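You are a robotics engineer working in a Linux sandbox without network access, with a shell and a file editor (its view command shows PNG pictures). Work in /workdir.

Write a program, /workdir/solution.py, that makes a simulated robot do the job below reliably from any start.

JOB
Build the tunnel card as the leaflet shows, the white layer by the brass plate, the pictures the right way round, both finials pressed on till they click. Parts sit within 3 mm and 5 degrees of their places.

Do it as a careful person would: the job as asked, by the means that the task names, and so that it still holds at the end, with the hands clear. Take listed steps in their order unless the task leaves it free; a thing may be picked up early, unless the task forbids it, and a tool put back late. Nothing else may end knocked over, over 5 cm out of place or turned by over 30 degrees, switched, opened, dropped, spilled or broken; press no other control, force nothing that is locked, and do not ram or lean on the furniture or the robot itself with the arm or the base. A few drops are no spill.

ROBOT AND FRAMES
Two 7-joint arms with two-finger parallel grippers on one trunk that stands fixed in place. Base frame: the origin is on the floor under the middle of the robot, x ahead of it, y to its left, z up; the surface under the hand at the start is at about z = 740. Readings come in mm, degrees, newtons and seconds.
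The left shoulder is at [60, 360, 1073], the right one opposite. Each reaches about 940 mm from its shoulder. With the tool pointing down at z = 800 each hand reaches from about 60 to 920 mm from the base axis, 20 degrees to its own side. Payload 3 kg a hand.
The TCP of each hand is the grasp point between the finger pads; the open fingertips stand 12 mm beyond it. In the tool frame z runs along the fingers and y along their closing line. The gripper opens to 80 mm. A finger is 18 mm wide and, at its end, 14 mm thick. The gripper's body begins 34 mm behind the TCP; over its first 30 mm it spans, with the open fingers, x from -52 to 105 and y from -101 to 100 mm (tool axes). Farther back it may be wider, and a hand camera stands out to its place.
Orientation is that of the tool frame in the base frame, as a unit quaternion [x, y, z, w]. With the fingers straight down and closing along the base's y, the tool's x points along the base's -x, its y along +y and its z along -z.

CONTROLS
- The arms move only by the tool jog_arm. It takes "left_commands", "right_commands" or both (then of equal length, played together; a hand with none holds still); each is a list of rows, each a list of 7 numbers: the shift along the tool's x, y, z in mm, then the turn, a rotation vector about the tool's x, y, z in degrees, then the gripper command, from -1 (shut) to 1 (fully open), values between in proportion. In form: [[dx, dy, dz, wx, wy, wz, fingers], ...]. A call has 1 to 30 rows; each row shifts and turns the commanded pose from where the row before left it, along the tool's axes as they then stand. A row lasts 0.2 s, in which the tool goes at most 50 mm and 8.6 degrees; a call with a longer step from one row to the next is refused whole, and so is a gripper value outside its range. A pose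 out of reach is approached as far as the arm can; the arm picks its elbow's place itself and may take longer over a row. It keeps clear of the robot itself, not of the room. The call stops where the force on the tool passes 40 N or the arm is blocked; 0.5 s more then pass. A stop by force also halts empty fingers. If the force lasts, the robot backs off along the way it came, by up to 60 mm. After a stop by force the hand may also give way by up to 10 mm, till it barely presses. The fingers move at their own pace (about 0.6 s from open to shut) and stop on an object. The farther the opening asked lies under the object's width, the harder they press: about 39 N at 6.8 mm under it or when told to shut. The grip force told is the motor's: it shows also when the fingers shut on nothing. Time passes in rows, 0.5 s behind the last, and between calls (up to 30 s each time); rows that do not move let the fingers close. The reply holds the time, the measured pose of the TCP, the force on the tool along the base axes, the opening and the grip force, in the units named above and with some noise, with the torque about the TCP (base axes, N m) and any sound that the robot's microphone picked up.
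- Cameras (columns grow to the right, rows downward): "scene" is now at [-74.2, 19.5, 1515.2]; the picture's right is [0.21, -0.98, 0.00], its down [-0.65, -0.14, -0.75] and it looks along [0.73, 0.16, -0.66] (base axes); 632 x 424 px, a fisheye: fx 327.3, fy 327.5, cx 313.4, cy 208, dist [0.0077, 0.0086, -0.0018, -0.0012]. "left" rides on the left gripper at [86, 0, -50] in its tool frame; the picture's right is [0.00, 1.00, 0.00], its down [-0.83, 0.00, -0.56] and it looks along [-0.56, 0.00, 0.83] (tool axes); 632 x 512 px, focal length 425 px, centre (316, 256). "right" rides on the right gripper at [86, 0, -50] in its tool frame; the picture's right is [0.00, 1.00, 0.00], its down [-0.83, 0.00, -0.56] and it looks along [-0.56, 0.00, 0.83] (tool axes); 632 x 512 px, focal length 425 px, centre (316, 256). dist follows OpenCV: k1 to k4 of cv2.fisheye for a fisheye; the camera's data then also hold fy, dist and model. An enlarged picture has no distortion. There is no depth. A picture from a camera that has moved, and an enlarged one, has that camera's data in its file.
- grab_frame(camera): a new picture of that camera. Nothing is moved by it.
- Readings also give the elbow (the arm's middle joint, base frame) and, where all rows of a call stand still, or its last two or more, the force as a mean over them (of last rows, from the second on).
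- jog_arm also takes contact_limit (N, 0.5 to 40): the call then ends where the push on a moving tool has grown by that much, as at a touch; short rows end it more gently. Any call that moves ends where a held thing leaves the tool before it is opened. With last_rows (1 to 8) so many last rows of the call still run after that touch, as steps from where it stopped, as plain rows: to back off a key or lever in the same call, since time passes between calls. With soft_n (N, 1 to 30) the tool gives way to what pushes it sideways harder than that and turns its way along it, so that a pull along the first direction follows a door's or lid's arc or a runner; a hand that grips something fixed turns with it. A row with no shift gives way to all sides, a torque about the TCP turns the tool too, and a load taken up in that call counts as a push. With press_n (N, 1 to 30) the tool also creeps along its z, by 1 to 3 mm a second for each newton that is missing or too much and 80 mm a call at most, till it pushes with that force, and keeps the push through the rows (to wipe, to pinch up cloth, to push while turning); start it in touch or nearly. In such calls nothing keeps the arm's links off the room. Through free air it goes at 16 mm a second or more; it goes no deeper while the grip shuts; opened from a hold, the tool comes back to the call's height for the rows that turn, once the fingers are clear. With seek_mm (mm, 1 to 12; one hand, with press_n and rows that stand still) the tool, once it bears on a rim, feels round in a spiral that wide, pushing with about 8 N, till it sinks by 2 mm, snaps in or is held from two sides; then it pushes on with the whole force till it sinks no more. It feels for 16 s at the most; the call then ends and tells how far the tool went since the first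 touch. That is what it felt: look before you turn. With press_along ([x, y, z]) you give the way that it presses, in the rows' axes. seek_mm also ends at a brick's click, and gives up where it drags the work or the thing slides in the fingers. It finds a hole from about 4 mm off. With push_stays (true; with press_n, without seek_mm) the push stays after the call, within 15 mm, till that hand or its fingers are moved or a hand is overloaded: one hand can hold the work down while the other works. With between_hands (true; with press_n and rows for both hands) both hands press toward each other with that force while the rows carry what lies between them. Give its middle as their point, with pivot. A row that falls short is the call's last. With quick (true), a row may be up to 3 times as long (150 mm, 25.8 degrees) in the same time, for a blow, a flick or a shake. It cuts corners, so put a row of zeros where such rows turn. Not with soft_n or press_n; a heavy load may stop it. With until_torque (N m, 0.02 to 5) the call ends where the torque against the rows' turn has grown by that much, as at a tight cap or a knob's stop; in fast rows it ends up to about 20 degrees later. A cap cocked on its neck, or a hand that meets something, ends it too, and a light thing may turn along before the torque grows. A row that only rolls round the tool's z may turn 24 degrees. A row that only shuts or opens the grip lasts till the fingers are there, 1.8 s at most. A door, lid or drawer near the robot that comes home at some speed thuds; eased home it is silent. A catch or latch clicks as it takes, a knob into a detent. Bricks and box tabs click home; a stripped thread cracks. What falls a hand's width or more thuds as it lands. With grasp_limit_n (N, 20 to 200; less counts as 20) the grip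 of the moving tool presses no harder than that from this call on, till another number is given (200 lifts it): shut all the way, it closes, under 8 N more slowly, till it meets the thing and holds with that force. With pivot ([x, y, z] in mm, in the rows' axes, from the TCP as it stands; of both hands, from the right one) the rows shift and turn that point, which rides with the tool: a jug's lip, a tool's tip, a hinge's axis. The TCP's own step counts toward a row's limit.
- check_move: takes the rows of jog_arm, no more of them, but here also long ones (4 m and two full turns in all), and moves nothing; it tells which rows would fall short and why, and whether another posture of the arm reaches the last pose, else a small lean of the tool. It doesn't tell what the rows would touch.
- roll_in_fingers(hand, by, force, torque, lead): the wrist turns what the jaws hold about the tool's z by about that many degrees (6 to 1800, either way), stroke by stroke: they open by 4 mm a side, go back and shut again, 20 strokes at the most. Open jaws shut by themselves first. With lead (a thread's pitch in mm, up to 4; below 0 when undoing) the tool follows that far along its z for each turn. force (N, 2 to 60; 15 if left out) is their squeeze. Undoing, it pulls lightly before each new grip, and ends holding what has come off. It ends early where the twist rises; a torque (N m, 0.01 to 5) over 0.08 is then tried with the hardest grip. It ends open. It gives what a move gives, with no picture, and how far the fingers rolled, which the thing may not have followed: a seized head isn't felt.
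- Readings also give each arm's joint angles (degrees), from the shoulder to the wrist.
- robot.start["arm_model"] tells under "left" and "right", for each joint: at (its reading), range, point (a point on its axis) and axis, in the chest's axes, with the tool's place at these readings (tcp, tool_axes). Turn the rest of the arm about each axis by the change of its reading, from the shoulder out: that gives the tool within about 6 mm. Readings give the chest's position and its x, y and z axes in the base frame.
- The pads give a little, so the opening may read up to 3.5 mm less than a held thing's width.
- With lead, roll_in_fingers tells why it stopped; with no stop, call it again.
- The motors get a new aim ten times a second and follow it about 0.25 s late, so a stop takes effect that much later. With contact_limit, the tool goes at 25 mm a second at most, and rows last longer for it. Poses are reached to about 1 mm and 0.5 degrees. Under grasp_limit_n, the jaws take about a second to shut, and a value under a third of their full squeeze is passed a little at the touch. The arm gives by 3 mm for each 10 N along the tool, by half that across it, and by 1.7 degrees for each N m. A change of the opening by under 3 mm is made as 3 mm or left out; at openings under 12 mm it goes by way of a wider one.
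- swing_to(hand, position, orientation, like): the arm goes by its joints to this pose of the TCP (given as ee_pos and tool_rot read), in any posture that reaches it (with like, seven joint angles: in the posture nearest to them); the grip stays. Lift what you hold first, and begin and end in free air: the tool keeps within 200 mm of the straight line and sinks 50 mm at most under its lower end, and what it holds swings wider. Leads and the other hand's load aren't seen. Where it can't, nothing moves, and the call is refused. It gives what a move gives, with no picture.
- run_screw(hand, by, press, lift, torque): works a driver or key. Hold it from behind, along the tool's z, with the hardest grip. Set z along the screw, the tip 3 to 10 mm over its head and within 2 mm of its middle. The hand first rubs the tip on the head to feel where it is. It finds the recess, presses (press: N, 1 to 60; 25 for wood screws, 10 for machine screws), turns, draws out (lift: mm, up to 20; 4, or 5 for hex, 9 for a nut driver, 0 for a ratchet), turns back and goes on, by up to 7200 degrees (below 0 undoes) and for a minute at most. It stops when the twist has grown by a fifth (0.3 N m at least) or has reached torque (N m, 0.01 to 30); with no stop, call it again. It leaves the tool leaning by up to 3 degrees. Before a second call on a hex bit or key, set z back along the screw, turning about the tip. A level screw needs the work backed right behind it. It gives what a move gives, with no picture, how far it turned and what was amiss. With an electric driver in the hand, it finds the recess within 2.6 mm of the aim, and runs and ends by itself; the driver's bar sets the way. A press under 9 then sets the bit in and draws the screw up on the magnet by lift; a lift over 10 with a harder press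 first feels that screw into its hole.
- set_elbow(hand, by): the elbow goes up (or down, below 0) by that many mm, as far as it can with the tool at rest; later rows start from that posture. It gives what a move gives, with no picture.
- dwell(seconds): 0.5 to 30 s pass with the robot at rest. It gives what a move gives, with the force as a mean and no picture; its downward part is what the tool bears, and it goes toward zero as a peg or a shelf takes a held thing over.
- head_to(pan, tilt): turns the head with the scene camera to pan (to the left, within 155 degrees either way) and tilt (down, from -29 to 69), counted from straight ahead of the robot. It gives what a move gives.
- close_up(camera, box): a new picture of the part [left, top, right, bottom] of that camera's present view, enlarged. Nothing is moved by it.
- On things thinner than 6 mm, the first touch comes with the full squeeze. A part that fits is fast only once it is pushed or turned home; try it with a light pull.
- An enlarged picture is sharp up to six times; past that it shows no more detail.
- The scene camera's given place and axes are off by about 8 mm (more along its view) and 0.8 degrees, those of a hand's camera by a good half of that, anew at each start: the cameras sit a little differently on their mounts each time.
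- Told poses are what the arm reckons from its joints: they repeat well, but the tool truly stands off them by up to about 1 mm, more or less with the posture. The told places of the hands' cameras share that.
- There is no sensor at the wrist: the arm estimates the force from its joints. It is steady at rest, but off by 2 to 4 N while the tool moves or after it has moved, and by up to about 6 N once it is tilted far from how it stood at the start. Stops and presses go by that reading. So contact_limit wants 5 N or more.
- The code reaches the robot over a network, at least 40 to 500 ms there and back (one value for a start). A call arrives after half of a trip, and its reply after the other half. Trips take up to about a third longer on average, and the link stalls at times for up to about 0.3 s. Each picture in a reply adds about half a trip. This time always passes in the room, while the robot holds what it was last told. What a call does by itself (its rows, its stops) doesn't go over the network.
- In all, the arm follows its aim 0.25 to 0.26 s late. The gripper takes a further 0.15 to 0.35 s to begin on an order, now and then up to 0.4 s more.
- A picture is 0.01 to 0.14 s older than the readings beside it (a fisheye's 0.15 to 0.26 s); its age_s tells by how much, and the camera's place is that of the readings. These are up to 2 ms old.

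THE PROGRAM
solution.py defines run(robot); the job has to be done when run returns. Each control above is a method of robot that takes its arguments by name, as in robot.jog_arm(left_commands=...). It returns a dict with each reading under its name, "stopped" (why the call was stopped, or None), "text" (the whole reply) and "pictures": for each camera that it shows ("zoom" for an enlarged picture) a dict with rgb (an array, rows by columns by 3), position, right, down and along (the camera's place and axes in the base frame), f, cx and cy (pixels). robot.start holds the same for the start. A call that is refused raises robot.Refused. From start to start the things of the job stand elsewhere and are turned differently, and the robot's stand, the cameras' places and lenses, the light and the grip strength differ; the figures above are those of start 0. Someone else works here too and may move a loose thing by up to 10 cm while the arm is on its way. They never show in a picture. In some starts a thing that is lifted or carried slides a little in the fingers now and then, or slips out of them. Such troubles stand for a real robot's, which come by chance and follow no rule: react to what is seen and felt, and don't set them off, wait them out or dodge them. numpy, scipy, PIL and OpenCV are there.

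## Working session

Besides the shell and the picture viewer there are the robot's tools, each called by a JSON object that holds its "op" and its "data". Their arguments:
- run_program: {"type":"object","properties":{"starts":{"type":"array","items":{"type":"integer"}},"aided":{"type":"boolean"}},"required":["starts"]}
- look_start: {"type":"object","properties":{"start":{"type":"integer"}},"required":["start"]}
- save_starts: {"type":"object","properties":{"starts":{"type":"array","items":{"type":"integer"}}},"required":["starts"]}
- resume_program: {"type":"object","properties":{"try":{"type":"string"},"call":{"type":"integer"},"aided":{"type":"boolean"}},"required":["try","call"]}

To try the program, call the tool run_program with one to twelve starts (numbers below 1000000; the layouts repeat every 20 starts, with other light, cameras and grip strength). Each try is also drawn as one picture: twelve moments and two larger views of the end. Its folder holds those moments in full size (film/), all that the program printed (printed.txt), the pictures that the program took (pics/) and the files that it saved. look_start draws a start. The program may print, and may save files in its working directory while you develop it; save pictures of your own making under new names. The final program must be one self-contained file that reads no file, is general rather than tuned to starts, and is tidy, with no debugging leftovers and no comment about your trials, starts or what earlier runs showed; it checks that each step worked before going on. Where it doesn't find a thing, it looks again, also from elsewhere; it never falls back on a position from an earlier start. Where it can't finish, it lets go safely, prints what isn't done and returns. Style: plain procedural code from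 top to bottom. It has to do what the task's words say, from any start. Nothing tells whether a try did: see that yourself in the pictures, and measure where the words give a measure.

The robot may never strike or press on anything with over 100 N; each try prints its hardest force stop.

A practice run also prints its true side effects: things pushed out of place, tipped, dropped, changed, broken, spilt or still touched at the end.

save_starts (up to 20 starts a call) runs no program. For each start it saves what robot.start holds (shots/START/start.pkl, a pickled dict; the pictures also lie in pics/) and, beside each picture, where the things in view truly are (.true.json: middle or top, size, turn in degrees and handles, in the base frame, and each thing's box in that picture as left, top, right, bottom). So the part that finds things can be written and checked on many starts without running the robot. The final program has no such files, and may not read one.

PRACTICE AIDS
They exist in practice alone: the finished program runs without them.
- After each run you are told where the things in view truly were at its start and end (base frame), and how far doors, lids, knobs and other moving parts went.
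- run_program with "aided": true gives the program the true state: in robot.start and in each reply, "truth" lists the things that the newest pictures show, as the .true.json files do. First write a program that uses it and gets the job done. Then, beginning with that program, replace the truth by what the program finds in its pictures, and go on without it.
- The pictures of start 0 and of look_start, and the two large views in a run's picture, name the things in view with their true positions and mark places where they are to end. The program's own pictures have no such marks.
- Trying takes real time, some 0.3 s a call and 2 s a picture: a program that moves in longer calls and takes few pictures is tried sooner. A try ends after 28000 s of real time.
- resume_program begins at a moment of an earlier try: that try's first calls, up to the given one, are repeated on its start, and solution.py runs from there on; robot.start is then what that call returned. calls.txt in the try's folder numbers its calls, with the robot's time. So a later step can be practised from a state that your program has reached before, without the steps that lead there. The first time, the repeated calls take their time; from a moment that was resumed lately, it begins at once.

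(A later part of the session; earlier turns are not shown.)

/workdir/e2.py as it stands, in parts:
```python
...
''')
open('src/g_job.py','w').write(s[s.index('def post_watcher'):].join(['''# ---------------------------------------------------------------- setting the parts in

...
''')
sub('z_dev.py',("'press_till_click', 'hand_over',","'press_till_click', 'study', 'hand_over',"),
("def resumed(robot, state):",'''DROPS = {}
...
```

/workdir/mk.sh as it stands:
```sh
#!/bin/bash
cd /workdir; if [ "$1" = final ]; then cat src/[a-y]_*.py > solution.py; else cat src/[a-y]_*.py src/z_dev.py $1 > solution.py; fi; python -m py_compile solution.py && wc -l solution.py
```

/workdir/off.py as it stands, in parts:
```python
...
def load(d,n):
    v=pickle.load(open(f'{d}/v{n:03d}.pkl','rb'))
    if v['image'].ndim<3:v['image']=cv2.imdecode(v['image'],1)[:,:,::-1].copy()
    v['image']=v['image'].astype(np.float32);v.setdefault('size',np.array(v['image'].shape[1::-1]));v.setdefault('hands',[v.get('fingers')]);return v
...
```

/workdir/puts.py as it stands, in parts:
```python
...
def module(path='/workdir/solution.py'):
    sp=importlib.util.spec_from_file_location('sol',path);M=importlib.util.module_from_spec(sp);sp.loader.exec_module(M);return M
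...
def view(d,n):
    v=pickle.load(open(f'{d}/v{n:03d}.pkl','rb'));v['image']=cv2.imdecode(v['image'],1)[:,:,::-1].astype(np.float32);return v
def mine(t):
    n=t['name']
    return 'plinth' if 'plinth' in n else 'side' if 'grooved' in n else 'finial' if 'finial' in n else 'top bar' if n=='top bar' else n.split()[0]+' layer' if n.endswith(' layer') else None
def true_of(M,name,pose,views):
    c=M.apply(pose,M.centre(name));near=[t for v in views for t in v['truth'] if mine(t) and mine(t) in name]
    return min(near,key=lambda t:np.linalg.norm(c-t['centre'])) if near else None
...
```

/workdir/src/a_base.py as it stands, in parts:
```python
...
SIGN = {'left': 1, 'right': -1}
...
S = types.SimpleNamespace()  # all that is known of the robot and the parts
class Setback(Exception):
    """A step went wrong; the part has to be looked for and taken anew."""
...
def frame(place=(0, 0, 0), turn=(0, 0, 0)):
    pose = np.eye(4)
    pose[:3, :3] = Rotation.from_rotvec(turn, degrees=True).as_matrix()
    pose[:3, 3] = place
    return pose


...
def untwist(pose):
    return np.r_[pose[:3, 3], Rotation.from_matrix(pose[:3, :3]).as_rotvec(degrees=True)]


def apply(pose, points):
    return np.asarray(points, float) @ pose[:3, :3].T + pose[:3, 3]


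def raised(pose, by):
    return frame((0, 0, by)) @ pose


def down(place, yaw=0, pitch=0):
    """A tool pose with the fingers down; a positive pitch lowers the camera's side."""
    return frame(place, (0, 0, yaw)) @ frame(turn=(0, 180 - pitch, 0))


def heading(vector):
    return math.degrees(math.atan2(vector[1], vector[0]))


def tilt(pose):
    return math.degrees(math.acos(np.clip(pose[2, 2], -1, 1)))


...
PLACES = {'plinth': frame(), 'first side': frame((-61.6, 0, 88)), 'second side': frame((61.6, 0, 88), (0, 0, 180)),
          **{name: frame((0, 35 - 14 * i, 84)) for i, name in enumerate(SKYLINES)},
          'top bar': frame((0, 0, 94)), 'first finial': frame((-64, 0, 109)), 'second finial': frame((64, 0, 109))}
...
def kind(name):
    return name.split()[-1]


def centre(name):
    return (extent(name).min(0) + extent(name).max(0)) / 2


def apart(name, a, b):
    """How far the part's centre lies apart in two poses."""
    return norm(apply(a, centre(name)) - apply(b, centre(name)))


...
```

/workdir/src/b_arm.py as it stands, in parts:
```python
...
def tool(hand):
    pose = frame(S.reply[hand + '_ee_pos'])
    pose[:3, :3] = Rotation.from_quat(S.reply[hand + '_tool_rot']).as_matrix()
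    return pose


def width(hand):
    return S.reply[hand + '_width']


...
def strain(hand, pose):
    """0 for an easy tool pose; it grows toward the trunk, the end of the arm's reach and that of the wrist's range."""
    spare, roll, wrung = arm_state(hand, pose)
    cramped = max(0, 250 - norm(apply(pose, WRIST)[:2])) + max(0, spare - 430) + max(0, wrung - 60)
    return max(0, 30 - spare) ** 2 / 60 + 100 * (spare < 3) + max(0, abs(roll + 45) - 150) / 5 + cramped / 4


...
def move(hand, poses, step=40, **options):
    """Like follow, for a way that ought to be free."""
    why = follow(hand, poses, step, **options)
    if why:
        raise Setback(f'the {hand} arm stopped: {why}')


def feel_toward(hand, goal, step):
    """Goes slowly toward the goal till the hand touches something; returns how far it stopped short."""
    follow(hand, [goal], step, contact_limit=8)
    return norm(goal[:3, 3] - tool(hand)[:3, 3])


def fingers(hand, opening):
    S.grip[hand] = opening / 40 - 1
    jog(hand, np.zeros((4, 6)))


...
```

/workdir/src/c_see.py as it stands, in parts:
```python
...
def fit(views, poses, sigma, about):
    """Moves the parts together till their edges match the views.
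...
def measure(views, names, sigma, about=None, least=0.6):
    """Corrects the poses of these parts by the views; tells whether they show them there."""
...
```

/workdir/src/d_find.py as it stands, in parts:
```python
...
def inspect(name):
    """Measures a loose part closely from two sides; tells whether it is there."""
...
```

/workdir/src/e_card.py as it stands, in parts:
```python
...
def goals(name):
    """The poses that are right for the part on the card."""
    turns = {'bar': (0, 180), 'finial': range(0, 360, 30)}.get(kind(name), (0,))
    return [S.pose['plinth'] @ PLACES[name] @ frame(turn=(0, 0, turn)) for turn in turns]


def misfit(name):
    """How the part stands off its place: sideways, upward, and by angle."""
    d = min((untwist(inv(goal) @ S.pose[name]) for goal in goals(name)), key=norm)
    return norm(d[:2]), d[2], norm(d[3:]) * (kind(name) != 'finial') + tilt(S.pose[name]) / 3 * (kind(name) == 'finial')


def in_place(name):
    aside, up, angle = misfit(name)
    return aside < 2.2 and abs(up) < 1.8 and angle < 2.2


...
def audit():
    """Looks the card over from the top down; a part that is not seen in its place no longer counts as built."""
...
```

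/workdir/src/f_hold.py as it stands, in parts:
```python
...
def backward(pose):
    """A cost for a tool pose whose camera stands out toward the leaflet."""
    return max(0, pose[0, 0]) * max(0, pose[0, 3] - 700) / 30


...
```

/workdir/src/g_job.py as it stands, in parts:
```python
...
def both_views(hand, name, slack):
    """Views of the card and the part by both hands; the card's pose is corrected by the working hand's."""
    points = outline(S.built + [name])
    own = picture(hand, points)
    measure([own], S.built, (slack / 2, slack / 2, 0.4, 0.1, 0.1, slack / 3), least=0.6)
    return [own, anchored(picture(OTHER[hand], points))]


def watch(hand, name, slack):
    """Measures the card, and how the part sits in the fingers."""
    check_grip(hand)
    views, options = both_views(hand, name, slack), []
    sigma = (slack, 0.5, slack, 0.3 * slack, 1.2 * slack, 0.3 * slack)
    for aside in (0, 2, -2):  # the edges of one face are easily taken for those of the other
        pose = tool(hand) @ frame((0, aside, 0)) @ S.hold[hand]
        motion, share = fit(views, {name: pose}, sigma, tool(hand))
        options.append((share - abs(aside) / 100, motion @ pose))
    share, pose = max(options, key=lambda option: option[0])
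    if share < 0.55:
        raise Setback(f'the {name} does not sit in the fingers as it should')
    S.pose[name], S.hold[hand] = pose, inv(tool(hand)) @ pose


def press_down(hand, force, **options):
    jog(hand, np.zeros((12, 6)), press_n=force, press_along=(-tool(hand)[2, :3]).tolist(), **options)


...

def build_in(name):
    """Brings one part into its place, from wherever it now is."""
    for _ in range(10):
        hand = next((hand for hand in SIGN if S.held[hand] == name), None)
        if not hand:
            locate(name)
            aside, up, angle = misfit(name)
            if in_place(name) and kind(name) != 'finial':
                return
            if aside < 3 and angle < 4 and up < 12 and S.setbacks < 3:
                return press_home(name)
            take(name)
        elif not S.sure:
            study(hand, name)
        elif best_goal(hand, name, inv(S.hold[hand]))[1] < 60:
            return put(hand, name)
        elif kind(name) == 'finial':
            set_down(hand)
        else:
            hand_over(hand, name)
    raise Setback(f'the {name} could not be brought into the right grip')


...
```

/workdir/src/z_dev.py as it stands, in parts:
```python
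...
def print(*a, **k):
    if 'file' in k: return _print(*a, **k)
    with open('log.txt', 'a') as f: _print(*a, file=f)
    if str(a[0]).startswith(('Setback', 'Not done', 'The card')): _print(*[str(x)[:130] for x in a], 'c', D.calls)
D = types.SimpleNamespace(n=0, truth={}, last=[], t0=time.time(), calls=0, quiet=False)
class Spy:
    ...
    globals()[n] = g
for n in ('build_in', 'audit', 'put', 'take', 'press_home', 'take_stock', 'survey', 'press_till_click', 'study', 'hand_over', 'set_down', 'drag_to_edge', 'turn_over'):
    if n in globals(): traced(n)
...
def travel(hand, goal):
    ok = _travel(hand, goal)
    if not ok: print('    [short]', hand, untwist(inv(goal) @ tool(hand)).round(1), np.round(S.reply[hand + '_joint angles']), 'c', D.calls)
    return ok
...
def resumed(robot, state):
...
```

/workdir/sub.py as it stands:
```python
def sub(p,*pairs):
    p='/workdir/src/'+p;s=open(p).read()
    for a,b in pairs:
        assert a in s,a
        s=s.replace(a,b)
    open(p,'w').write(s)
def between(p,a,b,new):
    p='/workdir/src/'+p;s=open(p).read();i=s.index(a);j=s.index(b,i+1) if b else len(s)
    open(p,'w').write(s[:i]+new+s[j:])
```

```bash
cd /workdir && cat > evw.py <<'E'
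from puts import *
from multiprocessing import Pool
from numpy.linalg import inv,norm
M=module();S=M.S;frame=M.frame
exec(open('variants.py').read())
def one(s):
    name=s['name'];res={}
    V=[]
    for (a,b),c in zip(s['pairs'],s['cards']):
        if c['width']>{'layer':5,'side':13,'bar':22,'finial':18}[M.kind(name)]: break
        own,oth=view(s['dir'],a),view(s['dir'],b);oth['eye']=c['eye'];V.append((own,oth,c))
    for key in KEYS:
        hold=None;rows=[]
        for k,(own,oth,c) in enumerate(V):
            S.pose=dict(c['pose']);S.built=own['built'];T=c['tool']
            if hold is None: hold=inv(T)@S.pose[name]
            S.pose[name]=T@hold
            pose,share=globals()[key]([own,oth],name,T,hold,4 if k==0 else 1.5)
            if share>=.55: hold=inv(T)@pose
            t=true_of(M,name,pose,[own,oth]);p=true_of(M,'plinth',S.pose['plinth'],[own,oth])
            if t is None or p is None: continue
            e=(M.apply(pose,M.centre(name))-t['centre'])-(M.apply(S.pose['plinth'],M.centre('plinth'))-p['centre'])
            e=S.pose['plinth'][:3,:3].T@e
            yaw=(M.heading(pose[:,0])-t['yaw']-(M.heading(S.pose['plinth'][:,0])-p['yaw'])+90)%180-90
            low=(inv(S.pose['plinth'])@pose)[2,3]-M.PLACES[name][2,3]<{'layer':60,'side':8,'bar':8,'finial':5}[M.kind(name)]
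            rows.append([k,low,*e,yaw,M.tilt(pose)-t['tilt'],share,own['n'],*M.untwist(inv(T)@pose@inv(inv(T)@pose))[:0],(inv(T)@pose)[1,3]])
        res[key]=np.array(rows)
    return s['dir'][14:],name,res
KEYS=sys.argv[2].split(',')
if __name__=='__main__':
    Q=[s for s in pickle.load(open('cards.pkl','rb')) if M.kind(s['name'])==sys.argv[1]][::int(sys.argv[3]) if len(sys.argv)>3 else 1]
    with Pool(2) as p: R=p.map(one,Q,2)
    np.set_printoptions(precision=2,suppress=True,linewidth=200)
    pickle.dump(R,open(f'evw_{sys.argv[1]}_{KEYS[0]}.pkl','wb'))
    for key in KEYS:
        for low in (0,1):
            L=[(d,n,r[key][r[key][:,1]==low][-1]) for d,n,r in R if len(r[key]) and (r[key][:,1]==low).any()];A=np.array([l[2] for l in L])
            print(key,'low' if low else 'above',len(A),'mean',A[:,2:7].mean(0),'sd',A[:,2:7].std(0),'max',abs(A[:,2:7]).max(0),'share<.55',(A[:,7]<.55).sum(),'ytool sd',A[:,-1].std().round(2))
            for d,n,a in sorted(L,key=lambda l:-max(abs(l[2][2:4])))[:4]: print('     ',d,n,a[2:])
E
cat > variants.py <<'E'
def V0(views,name,T,hold,slack):
    pose=T@hold;m,s=M.fit(views,{name:pose},np.multiply((1,.3,1,.3,1.2,.3),slack),T);return m@pose,s
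def V1(views,name,T,hold,slack):
    o=[]
    for aside in (0,2,-2):
        pose=T@frame((0,aside,0))@hold;m,s=M.fit(views,{name:pose},(slack,.5,slack,.3*slack,1.2*slack,.3*slack),T);o.append((s-abs(aside)/100,m@pose))
    s,p=max(o,key=lambda x:x[0]);return p,s
def centred(name,hold):
    ax=hold[:3,:3][:,abs(hold[1,:3]).argmax()];ax=ax*np.sign(ax[1])
    R=frame(turn=M.Rotation.align_vectors([(0,1,0)],[ax])[0].as_rotvec(degrees=True));h=R@hold
    h[1,3]-=M.apply(h,M.centre(name)*(0,0,1))[1];return h
def V2(views,name,T,hold,slack):
    pose=T@centred(name,hold);m,s=M.fit(views,{name:pose},(slack,.5,slack,.5,1.2*slack,.5),T);return m@pose,s
def V3(views,name,T,hold,slack):
    pose=T@centred(name,hold);m,s=M.fit(views,{name:pose},(slack,.02,slack,.02,1.2*slack,.02),T);return m@pose,s
E
export OMP_NUM_THREADS=1 OPENBLAS_NUM_THREADS=1; time python evw.py layer V0,V2,V3
```

```text
V0 above 204 mean [ 0.12 -0.31 -0.92  0.04  0.1 ] sd [0.52 0.56 0.39 0.52 0.46] max [1.86 2.11 1.88 1.42 2.28] share<.55 0 ytool sd 0.74
      031_start303 red layer [-0.71 -2.11 -1.59 -0.08  2.28  0.85 68.   -2.4 ]
      026_start138 yellow layer [ 1.86 -1.11 -0.22  0.11  0.25  0.89 71.    1.  ]
      021_start110 green layer [  0.36  -1.67  -1.09  -0.31   0.21   0.88 130.     0.52]
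      029_start205 green layer [ 0.51 -1.64 -0.72  0.24  0.49  0.84 98.    0.55]
V0 low 186 mean [ 0.24 -0.34 -1.21 -0.03  0.21] sd [0.69 0.57 0.46 0.51 0.45] max [2.81 2.08 2.87 1.26 2.17] share<.55 0 ytool sd 0.69
      018_start105 blue layer [ 2.81 -0.27 -0.97  0.15  0.14  0.88 85.   -0.08]
      024_start132 blue layer [  2.76  -0.19  -2.34   0.16   1.01   0.82 131.    -0.79]
      018_start105 green layer [ 2.74  0.26 -1.63  0.    1.33  0.98 96.    0.05]
      029_start205 red layer [ 2.26 -0.8  -2.29  0.23  0.81  0.94 78.    0.22]
V2 above 204 mean [ 0.13 -0.32 -0.91  0.01  0.1 ] sd [0.53 0.53 0.4  0.49 0.4 ] max [1.87 1.66 2.26 1.32 0.99] share<.55 0 ytool sd 0.55
      026_start138 yellow layer [ 1.87 -1.11 -0.22  0.11  0.23  0.89 71.    0.99]
      029_start205 green layer [ 0.52 -1.66 -0.74  0.29  0.48  0.84 98.    0.5 ]
      021_start110 blue layer [  0.33  -1.55  -0.48  -0.25   0.16   0.81 116.     0.81]
      021_start112 yellow layer [-0.43 -1.53 -0.68 -0.27  0.14  0.87 62.   -0.71]
V2 low 186 mean [ 0.31 -0.32 -1.25 -0.05  0.23] sd [0.73 0.57 0.53 0.47 0.43] max [3.16 1.9  4.13 1.14 1.76] share<.55 0 ytool sd 0.58
      028_start211 green layer [ 3.16  1.05 -3.17 -1.1   0.62  0.73 90.   -0.8 ]
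      024_start132 blue layer [  2.9   -0.17  -2.39   0.18   1.11   0.82 131.    -0.76]
      018_start105 green layer [ 2.79  0.27 -1.64  0.02  1.36  0.98 96.    0.06]
      029_start205 red layer [ 2.33 -0.79 -2.32  0.25  0.86  0.94 78.    0.2 ]
V3 above 204 mean [ 0.03 -0.53 -0.89  0.1   0.25] sd [0.72 0.74 0.65 0.63 0.46] max [3.81 2.43 5.82 1.87 4.12] share<.55 20 ytool sd 0.0
      021_start111 red layer [-3.81 -1.32 -0.56 -0.25  0.15  0.57 84.   -0.  ]
      021_start111 blue layer [-3.8  -2.17 -3.78 -0.11  4.12  0.57 95.   -0.  ]
      021_start111 purple layer [-2.69 -1.28  0.14 -0.21 -0.82  0.52 73.   -0.  ]
      021_start110 blue layer [  0.02  -2.43  -0.44   0.69  -0.65   0.69 123.    -0.  ]
V3 low 186 mean [ 0.14 -0.54 -1.13  0.03  0.42] sd [1.02 0.68 0.93 0.61 0.67] max [6.15 2.78 6.12 1.78 4.49] share<.55 32 ytool sd 0.0
      021_start111 red layer [-6.15 -1.32 -3.15 -0.2   3.24  0.65 86.   -0.01]
      024_start132 white layer [ -5.23   0.07  -3.35  -0.43   2.77   0.76 196.     0.01]
      018_start107 red layer [ 0.9  -2.78 -1.99  0.79  0.19  0.62 70.    0.  ]
      029_start205 white layer [  2.77  -1.56  -2.97   0.23   1.91   0.94 111.     0.01]
real	1m42.651s
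user	3m4.973s
sys	0m15.134s
```

```bash
cd /workdir && export OMP_NUM_THREADS=1 OPENBLAS_NUM_THREADS=1; sed -i 's/M.centre(name)\*(0,0,1))/M.centre(name)*(0,0,1))/' variants.py; for k in side bar finial; do echo == $k; python evw.py $k V0,V1,V2; done; echo == layer; python evw.py layer V1
```

```text
== side
V0 above 79 mean [-0.04 -0.36 -0.15  0.01  0.06] sd [0.46 0.56 0.42 0.49 0.36] max [1.17 1.71 1.85 1.21 0.94] share<.55 0 ytool sd 0.52
      018_start101 second side [-0.85 -1.71 -0.4   0.65  0.27  0.92 33.    0.81]
      029_start205 second side [ 0.38 -1.5  -0.52  0.77  0.12  0.93 40.    0.71]
      021_start108 second side [ 0.47 -1.36  0.17 -0.06  0.31  0.79 33.    0.29]
      026_start136 second side [ 0.71 -1.28 -1.85 -0.23  0.16  0.93 49.    1.22]
V0 low 71 mean [ 0.04 -0.4  -0.34  0.01  0.18] sd [0.48 0.5  0.28 0.49 0.21] max [1.24 1.96 1.5  1.17 0.89] share<.55 0 ytool sd 0.54
      018_start101 second side [-0.2  -1.96 -0.88  0.1   0.3   0.93 35.    0.54]
      029_start205 second side [ 0.03 -1.49 -0.16  1.    0.4   0.93 42.    0.71]
      026_start138 second side [ 0.03 -1.46 -0.55 -0.95  0.34  0.84 62.    0.03]
      024_start121 second side [ -0.23  -1.3   -0.06  -0.23   0.11   0.85 103.     1.04]
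V1 above 79 mean [-0.03 -0.36 -0.13  0.04  0.06] sd [0.55 0.56 0.42 0.63 0.36] max [1.86 1.7  1.86 2.24 0.94] share<.55 0 ytool sd 0.59
      026_start138 first side [ 1.86 -0.9   0.59  2.24  0.11  0.86 46.    2.37]
      018_start101 second side [-0.86 -1.7  -0.4   0.65  0.27  0.93 33.    0.81]
      029_start205 second side [ 0.37 -1.5  -0.52  0.79  0.12  0.93 40.    0.72]
      026_start135 second side [-1.47 -0.04 -0.12  1.61  0.43  0.93 80.    1.72]
V1 low 71 mean [ 0.06 -0.41 -0.32  0.05  0.18] sd [0.59 0.5  0.29 0.68 0.19] max [1.91 1.99 1.51 3.26 0.89] share<.55 0 ytool sd 0.62
      018_start101 second side [-0.18 -1.99 -0.88  0.09  0.28  0.93 35.    0.54]
      026_start138 first side [ 1.91 -0.31  0.64  3.26  0.31  0.89 48.    2.16]
      018_start107 first side [ 1.6  -0.2  -0.31 -1.24  0.3   0.97 24.   -0.17]
      026_start135 second side [-1.55 -0.41 -0.03  1.99  0.32  0.97 82.    1.69]
V2 above 79 mean [-0.05 -0.36 -0.16 -0.03  0.07] sd [0.44 0.56 0.42 0.46 0.35] max [1.17 1.71 1.78 1.12 0.93] share<.55 0 ytool sd 0.48
      018_start101 second side [-0.86 -1.71 -0.41  0.66  0.26  0.92 33.    0.79]
      029_start205 second side [ 0.47 -1.54 -0.52  0.67  0.13  0.92 40.    0.63]
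      021_start108 second side [ 0.49 -1.35  0.18 -0.03  0.32  0.8  33.    0.32]
      026_start136 second side [ 0.62 -1.25 -1.78 -0.27  0.19  0.95 49.    1.16]
V2 low 71 mean [ 0.03 -0.41 -0.34 -0.02  0.18] sd [0.47 0.51 0.27 0.47 0.21] max [1.18 2.01 1.52 1.16 0.85] share<.55 0 ytool sd 0.51
      018_start101 second side [-0.17 -2.01 -0.89  0.09  0.25  0.93 35.    0.52]
      029_start205 second side [ 0.14 -1.55 -0.16  0.86  0.44  0.92 42.    0.61]
      026_start138 second side [ 0.02 -1.46 -0.54 -0.95  0.33  0.84 62.    0.03]
      024_start121 second side [ -0.26  -1.32  -0.07  -0.22   0.08   0.84 103.     1.04]
== bar
V0 above 36 mean [ 0.13 -0.43 -0.91 -0.01  0.17] sd [0.42 0.53 0.32 0.42 0.2 ] max [1.05 1.42 1.47 1.21 0.6 ] share<.55 0 ytool sd 0.48
      026_start138 top bar [  0.27  -1.42  -1.12  -0.06   0.43   0.9  144.    -0.26]
      021_start114 top bar [  0.51  -1.41  -0.64   0.44   0.3    0.9  135.     0.36]
      018_start106 top bar [ -0.03  -1.34  -0.37   0.16   0.16   0.98 118.     0.06]
      026_start136 top bar [ -1.05  -0.93  -0.78   0.01   0.22   0.9  156.    -0.16]
V0 low 32 mean [-0.02 -0.44 -0.71 -0.06  0.21] sd [0.41 0.43 0.37 0.48 0.11] max [0.79 1.31 1.56 1.2  0.51] share<.55 0 ytool sd 0.52
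      029_start205 top bar [  0.79  -1.31  -0.54  -0.34   0.23   0.98 129.     0.83]
      021_start108 top bar [ -0.14  -1.2   -0.69  -0.85   0.16   0.97 167.     0.02]
      018_start106 top bar [  0.43  -1.15  -0.87   0.17   0.44   0.98 120.    -0.24]
      021_start115 top bar [ -0.29  -1.02  -0.24  -0.     0.07   0.88 194.    -0.33]
V1 above 36 mean [ 0.13 -0.41 -0.91 -0.01  0.17] sd [0.42 0.54 0.33 0.42 0.2 ] max [1.05 1.53 1.58 1.2  0.6 ] share<.55 0 ytool sd 0.49
      021_start114 top bar [  0.52  -1.53  -0.65   0.38   0.19   0.91 135.     0.24]
      026_start138 top bar [  0.27  -1.42  -1.12  -0.06   0.43   0.9  144.    -0.26]
      018_start106 top bar [ -0.03  -1.34  -0.37   0.16   0.17   0.98 118.     0.05]
      026_start136 top bar [ -1.05  -0.92  -0.78   0.     0.21   0.91 156.    -0.17]
V1 low 32 mean [-0.02 -0.41 -0.73 -0.06  0.22] sd [0.41 0.43 0.38 0.48 0.11] max [0.79 1.3  1.55 1.2  0.51] share<.55 0 ytool sd 0.53
      029_start205 top bar [  0.79  -1.3   -0.54  -0.34   0.23   0.98 129.     0.82]
      021_start108 top bar [ -0.14  -1.19  -0.69  -0.85   0.16   0.97 167.     0.01]
      018_start106 top bar [  0.43  -1.15  -0.86   0.17   0.43   0.98 120.    -0.25]
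      021_start115 top bar [ -0.27  -1.02  -0.25  -0.01   0.07   0.9  194.    -0.33]
V2 above 36 mean [ 0.13 -0.43 -0.9  -0.01  0.2 ] sd [0.42 0.52 0.31 0.42 0.22] max [1.05 1.43 1.48 1.22 0.84] share<.55 0 ytool sd 0.47
      026_start138 top bar [  0.27  -1.43  -1.13  -0.06   0.48   0.9  144.    -0.26]
      021_start114 top bar [  0.51  -1.4   -0.64   0.44   0.3    0.9  135.     0.36]
      018_start106 top bar [ -0.03  -1.34  -0.37   0.17   0.15   0.98 118.     0.05]
      026_start136 top bar [ -1.05  -0.91  -0.79   0.01   0.21   0.91 156.    -0.18]
V2 low 32 mean [-0.01 -0.42 -0.72 -0.06  0.23] sd [0.41 0.43 0.37 0.48 0.15] max [0.79 1.28 1.53 1.22 0.83] share<.55 0 ytool sd 0.5
      029_start205 top bar [  0.79  -1.28  -0.54  -0.35   0.22   0.98 129.     0.8 ]
      021_start108 top bar [ -0.14  -1.19  -0.69  -0.85   0.16   0.98 167.     0.01]
      018_start106 top bar [  0.43  -1.15  -0.86   0.17   0.44   0.98 120.    -0.25]
      021_start115 top bar [ -0.16  -1.01  -0.31  -0.08   0.08   0.91 194.    -0.32]
== finial
V0 above 57 mean [ -0.11  -0.34  -1.84 -12.39  -0.43] sd [ 0.53  0.61  0.39 63.33  0.7 ] max [ 1.08  1.81  2.68 89.2   2.65] share<.55 0 ytool sd 0.48
      018_start101 second finial [ -0.34  -1.81  -2.12 -88.87   0.71   0.96 160.     0.31]
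      021_start112 second finial [  0.12  -1.43  -1.74 -67.79   0.97   1.   241.     1.14]
      018_start104 first finial [  0.09  -1.3   -2.35 -18.03  -0.42   0.93 121.    -1.  ]
      028_start214 first finial [ -0.35   1.23  -1.38  83.97  -0.37   0.95 145.    -0.35]
V0 low 54 mean [-0.12 -0.3  -2.07 -8.65  0.1 ] sd [ 1.08  0.61  0.35 62.64  0.76] max [ 2.67  2.19  2.88 89.98  1.67] share<.55 0 ytool sd 0.51
      021_start115 first finial [ -2.67  -0.41  -1.84  42.8   -1.13   0.95 210.    -0.01]
      018_start101 second finial [ -2.56  -1.15  -2.26 -88.76   0.19   0.97 162.     0.47]
      029_start210 second finial [ -2.27   0.08  -2.15 -88.47  -0.57   1.   136.    -0.27]
      018_start105 first finial [  1.93  -2.19  -2.36  -8.31   1.62   1.   131.     0.04]
V1 above 57 mean [ -0.09  -0.36  -1.83 -12.39  -0.39] sd [ 0.53  0.62  0.38 63.32  0.7 ] max [ 1.11  1.78  2.69 89.17  2.65] share<.55 0 ytool sd 0.48
      018_start101 second finial [ -0.44  -1.78  -2.09 -88.88   0.81   0.96 160.     0.22]
      021_start114 second finial [  1.08  -1.48  -1.48  72.12  -0.68   0.93 171.     0.61]
      021_start112 second finial [  0.12  -1.43  -1.74 -67.8    1.     1.   241.     1.17]
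      018_start104 first finial [  0.08  -1.29  -2.34 -18.03  -0.41   0.93 121.    -0.99]
V1 low 54 mean [ -0.09  -0.35  -2.05 -11.98   0.11] sd [ 1.12  0.66  0.34 62.07  0.76] max [ 2.68  2.19  2.84 89.94  1.68] share<.55 0 ytool sd 0.55
      021_start115 first finial [ -2.68  -0.4   -1.85  42.83  -1.14   0.95 210.    -0.01]
      018_start101 second finial [ -2.57  -1.14  -2.26 -88.77   0.15   0.97 162.     0.47]
      028_start211 second finial [ -2.39  -1.75  -2.05 -89.94   0.11   0.93 152.     0.91]
      029_start210 second finial [ -2.27   0.07  -2.15 -88.67  -0.58   1.   136.    -0.27]
V2 above 57 mean [ -0.11  -0.35  -1.85 -16.62  -0.3 ] sd [ 0.55  0.62  0.4  60.51  0.68] max [ 1.13  1.8   2.7  89.25  2.87] share<.55 0 ytool sd 0.46
      018_start101 second finial [ -0.37  -1.8   -2.12 -88.53   0.74   0.98 160.     0.3 ]
      021_start112 second finial [  0.04  -1.49  -1.77 -67.79   0.86   0.97 241.     1.1 ]
      018_start104 first finial [  0.22  -1.4   -2.43 -18.08  -0.34   0.93 121.    -0.92]
      028_start214 first finial [ -0.25   1.27  -1.37 -80.98  -0.35   0.98 145.    -0.27]
V2 low 54 mean [ -0.14  -0.32  -2.08 -13.11   0.17] sd [ 1.11  0.62  0.36 59.78  0.77] max [ 2.69  2.15  3.09 89.84  1.97] share<.55 0 ytool sd 0.48
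      021_start115 first finial [ -2.69  -0.37  -1.86  72.96  -1.11   0.95 210.     0.  ]
      018_start101 second finial [ -2.59  -1.21  -2.3  -88.42   0.21   0.97 162.     0.46]
      029_start210 second finial [ -2.27   0.06  -2.15 -88.82  -0.57   1.   136.    -0.27]
      029_start205 first finial [  2.22   0.91  -2.71 -87.55   1.86   0.93 143.     0.44]
== layer
V1 above 204 mean [ 0.12 -0.34 -0.91  0.03  0.12] sd [0.6  0.7  0.44 0.54 0.54] max [3.65 3.7  1.92 1.56 3.4 ] share<.55 0 ytool sd 0.83
      021_start115 green layer [  0.28  -3.7    0.74  -0.1   -0.58   0.82 137.    -1.89]
      021_start115 purple layer [-0.51 -3.66  0.97 -0.43  0.14  0.87 69.   -2.71]
      024_start132 blue layer [  3.65   2.46   0.2   -0.5    3.4    0.65 129.    -1.11]
      024_start123 purple layer [ 0.24 -2.22 -1.55  0.04  0.52  0.79 97.    3.66]
V1 low 186 mean [ 0.24 -0.3  -1.19 -0.06  0.25] sd [0.72 0.83 0.57 0.51 0.54] max [3.49 4.   3.93 1.39 3.8 ] share<.55 0 ytool sd 0.95
      026_start133 yellow layer [ 0.43  4.   -2.99 -0.06 -0.87  0.86 60.    4.33]
      021_start115 green layer [  1.24  -3.75   1.27   0.21  -0.48   0.92 139.    -2.89]
      024_start132 blue layer [  3.49   2.18  -1.3    0.19   3.8    0.85 131.    -0.79]
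      024_start121 purple layer [ -1.23  -3.47  -0.26   0.24  -0.42   0.8  150.     3.27]
```

```bash
cd /workdir && export OMP_NUM_THREADS=1 OPENBLAS_NUM_THREADS=1; cat >> variants.py <<'E'
def V4(views,name,T,hold,slack):
    pose=T@frame((0,-hold[1,3],0))@hold;m,s=M.fit(views,{name:pose},(slack,.5,slack,.5,1.2*slack,.5),T);return m@pose,s
def V5(views,name,T,hold,slack):
    h=frame(turn=np.degrees(hold[1,2]*np.cross((0,1,0),hold[:3,2])))@hold;h[1,3]=0
    pose=T@h;m,s=M.fit(views,{name:pose},(slack,.5,slack,.5,1.2*slack,.5),T);return m@pose,s
E
python evw.py layer V4,V5
```

```text
V4 above 204 mean [ 0.11 -0.36 -0.89 -0.02  0.09] sd [0.53 0.54 0.39 0.48 0.42] max [1.87 1.77 1.98 1.6  1.34] share<.55 0 ytool sd 0.53
      026_start138 yellow layer [ 1.87 -1.14 -0.25  0.07  0.23  0.89 71.    0.97]
      021_start110 blue layer [  0.29  -1.77  -0.35  -0.48   0.38   0.79 116.     0.77]
      029_start205 green layer [ 0.52 -1.65 -0.73  0.27  0.5   0.84 98.    0.5 ]
      021_start110 green layer [  0.37  -1.59  -1.1   -0.2    0.26   0.9  130.     0.55]
V4 low 186 mean [ 0.23 -0.37 -1.18 -0.1   0.2 ] sd [0.68 0.57 0.47 0.46 0.42] max [2.72 1.85 2.87 1.22 1.31] share<.55 0 ytool sd 0.51
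      018_start105 green layer [ 2.72  0.26 -1.63 -0.01  1.31  0.98 96.    0.03]
      024_start132 blue layer [  2.41   0.05  -2.15   0.37   0.82   0.89 131.    -0.64]
      018_start105 yellow layer [ 2.41  1.24  1.03  0.22  0.54  0.83 48.    0.27]
      029_start205 red layer [ 2.29 -0.82 -2.32  0.2   0.83  0.94 78.    0.19]
V5 above 204 mean [ 0.11 -0.36 -0.89 -0.03  0.1 ] sd [0.53 0.54 0.39 0.48 0.4 ] max [1.87 1.69 1.92 1.6  0.93] share<.55 0 ytool sd 0.52
      026_start138 yellow layer [ 1.87 -1.14 -0.25  0.07  0.22  0.9  71.    0.96]
      021_start110 blue layer [  0.3   -1.69  -0.4   -0.4    0.2    0.82 116.     0.72]
      029_start205 green layer [ 0.52 -1.64 -0.73  0.27  0.49  0.85 98.    0.51]
      021_start112 yellow layer [-0.43 -1.56 -0.69 -0.22  0.17  0.88 62.   -0.66]
V5 low 186 mean [ 0.23 -0.37 -1.19 -0.09  0.2 ] sd [0.69 0.54 0.43 0.46 0.41] max [2.73 1.91 2.88 1.3  1.32] share<.55 0 ytool sd 0.52
      018_start105 green layer [ 2.73  0.26 -1.63 -0.01  1.32  0.98 96.    0.04]
      018_start105 blue layer [ 2.68 -0.29 -1.24  0.13 -0.08  0.86 85.   -0.1 ]
      018_start105 red layer [ 2.37  0.16 -1.68 -0.07  0.08  0.88 72.   -0.07]
      029_start205 red layer [ 2.28 -0.81 -2.31  0.21  0.83  0.94 78.    0.19]
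```

```bash
cd /workdir && export OMP_NUM_THREADS=1 OPENBLAS_NUM_THREADS=1; cat > evf.py <<'E'
from puts import *
from multiprocessing import Pool
from numpy.linalg import inv,norm
M=module();S=M.S;frame=M.frame
def F0(views,name,goal):
    m,s=M.fit(views,{name:goal},(1,1,4,.7,1.5,.7),goal);return m@goal,s
def F1(views,name,goal):
    o=[]
    for up in (0,4,8,12,16):
        p=M.raised(goal,up);m,s=M.fit(views,{name:p},(.8,.8,1.2,.5,1,.5),p);o.append((s-up/200,s,m@p))
    b=max(o,key=lambda x:x[0]);return b[2],b[1]
def F2(views,name,goal):
    o=[]
    for up in (0,4,8,12,16):
        p=M.raised(goal,up);m,s=M.fit(views,{name:p},(.8,.8,1.2,.5,1,.5),p)
        s2=M.fit(views[1:],{name:m@p},(.3,.3,.3,.2,.2,.2),p)[1];o.append(((s+s2)/2-up/200,s,m@p))
    b=max(o,key=lambda x:x[0]);return b[2],b[1]
KEYS=sys.argv[2].split(',')
def one(s):
    name=s['name'];c=s['cards'][-1] if s['cards'] else None
    if not c or len(s['cards'])<len(s['pairs']) or c['width']<={'layer':5,'side':13,'bar':22,'finial':18}[M.kind(name)]: return None
    a,b=s['pairs'][-1];own,oth=view(s['dir'],a),view(s['dir'],b);oth['eye']=c['eye'];res={}
    S.pose=dict(c['pose']);S.built=own['built'];goal=min(M.goals(name),key=lambda g:norm(M.untwist(inv(g)@S.pose[name])[3:]));S.pose[name]=goal
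    t=true_of(M,name,goal,[own,oth])
    for key in KEYS:
        row=[]
        for d in (0,3,6,10):
            pose,share=globals()[key]([own,oth],name,M.raised(goal,-d));S.pose[name]=M.raised(pose,d)
            ok=share>=.55 and M.in_place(name);row+=[ok,M.misfit(name)[1],share]
        res[key]=row
    return s['dir'][14:],name,a,t and t['centre'][2],res
if __name__=='__main__':
    Q=[s for s in pickle.load(open('cards.pkl','rb')) if M.kind(s['name'])==sys.argv[1]][::int(sys.argv[3]) if len(sys.argv)>3 else 1]
    with Pool(2) as p: R=[r for r in p.map(one,Q,2) if r]
    np.set_printoptions(precision=2,suppress=True,linewidth=200)
    for key in KEYS:
        A=np.array([r[4][key] for r in R],float);print(key,len(A),'accepted at 0,3,6,10 proud:',A[:,0::3].sum(0))
        for r,a in zip(R,A):
            if not a[0]: print('    alarm',r[:4],a[1:3])
E
time python evf.py layer F0,F1,F2
```

```text
F0 186 accepted at 0,3,6,10 proud: [180.   1.   3.  35.]
    alarm ('018_start103', 'green layer', 97, 802.0) [-7.9  1. ]
    alarm ('026_start136', 'white layer', 149, 802.0) [-4.63  0.85]
    alarm ('026_start138', 'red layer', 97, 802.0) [-8.02  1.  ]
    alarm ('028_start214', 'white layer', 114, 802.0) [-5.07  0.9 ]
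    alarm ('031_start303', 'blue layer', 83, 802.0) [-7.71  0.93]
    alarm ('031_start317', 'red layer', 72, 802.0) [-8.3  1. ]
F1 186 accepted at 0,3,6,10 proud: [186.   0.   7.  55.]
F2 186 accepted at 0,3,6,10 proud: [186.   0.   8.  41.]
real	7m6.291s
user	13m14.623s
sys	0m43.002s
```

```bash
cd /workdir && python - <<'E'
from sub import *
between('g_job.py',"    views, options = both_views(hand, name, slack), []","def press_down","""    views = both_views(hand, name, slack)
    S.pose[name] = tool(hand) @ frame((0, -S.hold[hand][1, 3], 0)) @ S.hold[hand]  # the jaws centre it
    if not measure(views, [name], (slack, 0.5, slack, 0.5, 1.2 * slack, 0.5), tool(hand), least=0.55):
        raise Setback(f'the {name} does not sit in the fingers as it should')
    S.hold[hand] = inv(tool(hand)) @ S.pose[name]


""")
sub('g_job.py',("def build_in(name):",'''def straighten(name):
    """Sets a side that leans in its slot upright, by closing the fingers round its pin."""
    goal = goals(name)[0]
    options = [(hand, down(apply(goal, (-2.5, 0, 16)), heading(goal[:, 1]) + turn)) for hand in SIGN for turn in (0, 180)]
    hand, at = min(options, key=lambda option: strain(*option) + S.parked[option[0]] + backward(option[1]))
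    fingers(hand, 34)
    travel(hand, raised(at, 25))
    feel_toward(hand, at, 4)
    fingers(hand, 6)
    fingers(hand, 34)
    move(hand, [raised(at, 40)], 15)
    if not (inspect(name) and in_place(name)):
        raise Setback(f'the {name} does not stand upright')


def build_in(name):'''),
("""            if aside < 3 and angle < 4 and up < 12 and S.setbacks < 3:
""","""            if kind(name) == 'side' and angle > 1.5 and apart(name, S.pose[name], goals(name)[0]) < 9 and up < 5:
                return straighten(name)
            if aside < 3 and angle < 4 and up < 12 and S.setbacks < 3:
"""))
sub('z_dev.py',("'drag_to_edge', 'turn_over'","'drag_to_edge', 'turn_over', 'straighten'"))
E
grep -n "build_in" runs/031_start317/log.txt; ls runs/031_start317/s*.pkl; sed -n 212,226p runs/030_start317/calls.txt | tr '\n' ';'; cat src/r5.py; ls src
```

```text
26:  build_in (first side) c 36 t 71.5
58:  build_in (second side) c 62 t 148.1
91:  build_in (yellow layer) c 89 t 194.7
128:  build_in (purple layer) c 118 t 246.8
160:  build_in (red layer) c 144 t 296.8
193:  build_in (red layer) c 170 t 342.2
215:  build_in (blue layer) c 181 t 370.2
247:  build_in (green layer) c 207 t 417.1
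279:  build_in (white layer) c 233 t 463.5
311:  build_in (top bar) c 259 t 510.3
343:  build_in (first finial) c 287 t 565.0
377:  build_in (second finial) c 314 t 617.5
runs/031_start317/s0036.pkl
runs/031_start317/s0062.pkl
runs/031_start317/s0089.pkl
runs/031_start317/s0118.pkl
runs/031_start317/s0144.pkl
runs/031_start317/s0170.pkl
runs/031_start317/s0175.pkl
runs/031_start317/s0181.pkl
runs/031_start317/s0207.pkl
runs/031_start317/s0233.pkl
runs/031_start317/s0259.pkl
runs/031_start317/s0287.pkl
runs/031_start317/s0314.pkl
runs/031_start317/s0341.pkl
212 419.7 s jog_arm;213 419.8 s close_up;214 420.3 s close_up;215 425.5 s jog_arm;216 425.7 s close_up;217 426.2 s close_up;218 428.7 s jog_arm;219 430.4 s jog_arm;220 430.5 s close_up;221 431.1 s close_up;222 434.8 s jog_arm;223 440.7 s jog_arm;224 440.9 s close_up;225 444.1 s jog_arm;226 444.3 s close_up;PATIENCE = 5
_work = work
def work():
    rng = np.random.default_rng(int(abs(sum(S.robot.start['right_ee_pos']) * 1000 + S.robot.start['pictures']['scene']['rgb'].sum())) % 2 ** 31)
    names = list(PLACES)
    for name in names[1:]:
        if rng.random() < 0.65 and 'yellow' not in name: DROPS[str(name)] = int(rng.integers(5, 26))
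    print('Setback plan', {k[:8]: v for k, v in DROPS.items()})
    for _ in range(4):
        ok = _work(); stand_clear()
        left = [n for n in PLACES if n not in S.built]
        if not left or kind(left[0]) in ('side', 'plinth', 'bar'): break
        S.skipped = getattr(S, 'skipped', []) + [left[0]]; del PLACES[left[0]]; S.setbacks = 0; S.tried = []
    print('Not done: skipped', getattr(S, 'skipped', []))
    return ok
_print0 = print
def print(*a, **k):
    if 'file' not in k and str(a[0]).startswith('Setback') and 'plan' not in str(a[0]):
        with open('log.txt', 'a') as f: _print(*a, 'c', D.calls, file=f)
    else: _print0(*a, **k)
a_base.py
b_arm.py
c_see.py
d_find.py
e_card.py
f_hold.py
g_job.py
r4.py
r5.py
r6.py
r7.py
r8.py
z_dev.py
```

```bash
cd /workdir && cat > src/r9.py <<'E'
def show(tag):
    print('Setback truth', tag, [(t['name'][:5], t['centre'], t['yaw'], t['tilt']) for t in D.last if mine(t) and mine(t) in ('side', 'green layer', 'plinth')], file=open('truth.txt', 'a'))
def run(robot):
    try:
        robot = Spy(robot); resumed(robot, '/workdir/runs/031_start317/s0233.pkl'); D.calls = 219
        S.parked = {h: False for h in SIGN}; S.grip = {h: width(h) / 40 - 1 for h in SIGN}
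        name = 'green layer'; S.built.remove(name); views = both_views('left', name, 4); show('start')
        goal = goals(name)[0]
        fit(views, {name: goal}, (1, 1, 4, .7, 1.5, .7), goal)
        for up in (0, 4, 8, 12, 16): fit(views, {name: raised(goal, up)}, (.8, .8, 1.2, .5, 1, .5), goal)
        audit(); print('built', S.built); show('audit')
        for n in ('first side', 'second side', name):
            if n not in S.built:
                try: build_in(n)
                except Setback as e: print('Setback:', e)
                show(n)
        audit(); print('built', S.built); show('audit')
    except Exception: traceback.print_exc(file=sys.stdout)
E
./mk.sh src/r9.py
```

```text
1720 solution.py
```

{"op": "resume_program", "data": {"try": "030_start317", "call": 219, "aided": true}}

```text
start 317: the program ran to its end; ended at 555 s after 58 calls; force stops 0; side effects: none; picture: runs/032_start317/film.png
truly, at the start (base frame, mm): tunnel card plinth middle [544.0, -1.0, 750.0], turned 170.0 degrees; yellow sky layer middle [578.0, 172.0, 791.0], turned -94.0 degrees; purple cliff layer middle [704.0, 162.0, 791.0], turned -94.0 degrees; red boat layer middle [494.0, 178.0, 791.0], turned -94.0 degrees; blue wave layer middle [620.0, 169.0, 791.0], turned -94.0 degrees; green dune layer middle [538.0, 175.0, 791.0], turned -94.0 degrees; white window layer middle [659.0, 166.0, 791.0], turned -94.0 degrees; grooved side middle [744.0, -136.0, 806.0], turned -84.0 degrees; grooved side middle [751.0, -216.0, 806.0], turned -84.0 degrees; top bar middle [602.0, -190.0, 760.0], turned -84.0 degrees; blue finial middle [668.0, -119.0, 756.0], turned 74.0 degrees; blue finial middle [669.0, -325.0, 747.0], turned -18.0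 degrees; frame rest middle [680.0, -182.0, 750.0], turned -84.0 degrees; layer stand middle [599.0, 170.0, 751.0], turned -94.0 degrees; number five card middle [558.0, -403.0, 762.0], turned -90.0 degrees; number eight card middle [644.0, -403.0, 762.0], turned -90.0 degrees
truly, at the end (base frame, mm): tunnel card plinth middle [544.0, -1.0, 750.0], turned 170.0 degrees; yellow sky layer middle [538.0, -35.0, 802.0], turned 171.0 degrees; purple cliff layer middle [540.0, -21.0, 802.0], turned 171.0 degrees; red boat layer middle [543.0, -8.0, 802.0], turned 171.0 degrees; blue wave layer middle [545.0, 6.0, 802.0], turned 171.0 degrees; green dune layer middle [547.0, 20.0, 802.0], turned 170.0 degrees; white window layer middle [658.0, 165.0, 791.0], turned -95.0 degrees; grooved side middle [483.0, 9.0, 805.0], turned -10.0 degrees; grooved side middle [605.0, -11.0, 805.0], turned 170.0 degrees; top bar middle [602.0, -190.0, 760.0], turned -84.0 degrees; blue finial middle [668.0, -119.0, 756.0], turned 74.0 degrees; blue finial middle [669.0, -325.0, 747.0], turned -18.0 degrees; layer stand middle [599.0, 170.0, 751.0], turned -95.0 degrees; hand-printed t-shirt middle [686.0, 661.0, 742.0], its own corners (two of the hem, then the upper outer ends) [[454.0, 495.0, 742.0], [454.0, 828.0, 742.0], [801.0, 914.0, 743.0], [801.0, 409.0, 743.0]], the middle of its top edge [889.0, 661.0, 742.0], 100% lying open; frame rest middle [680.0, -182.0, 750.0], turned -84.0 degrees
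Setback: the second side does not stand upright c 244
```

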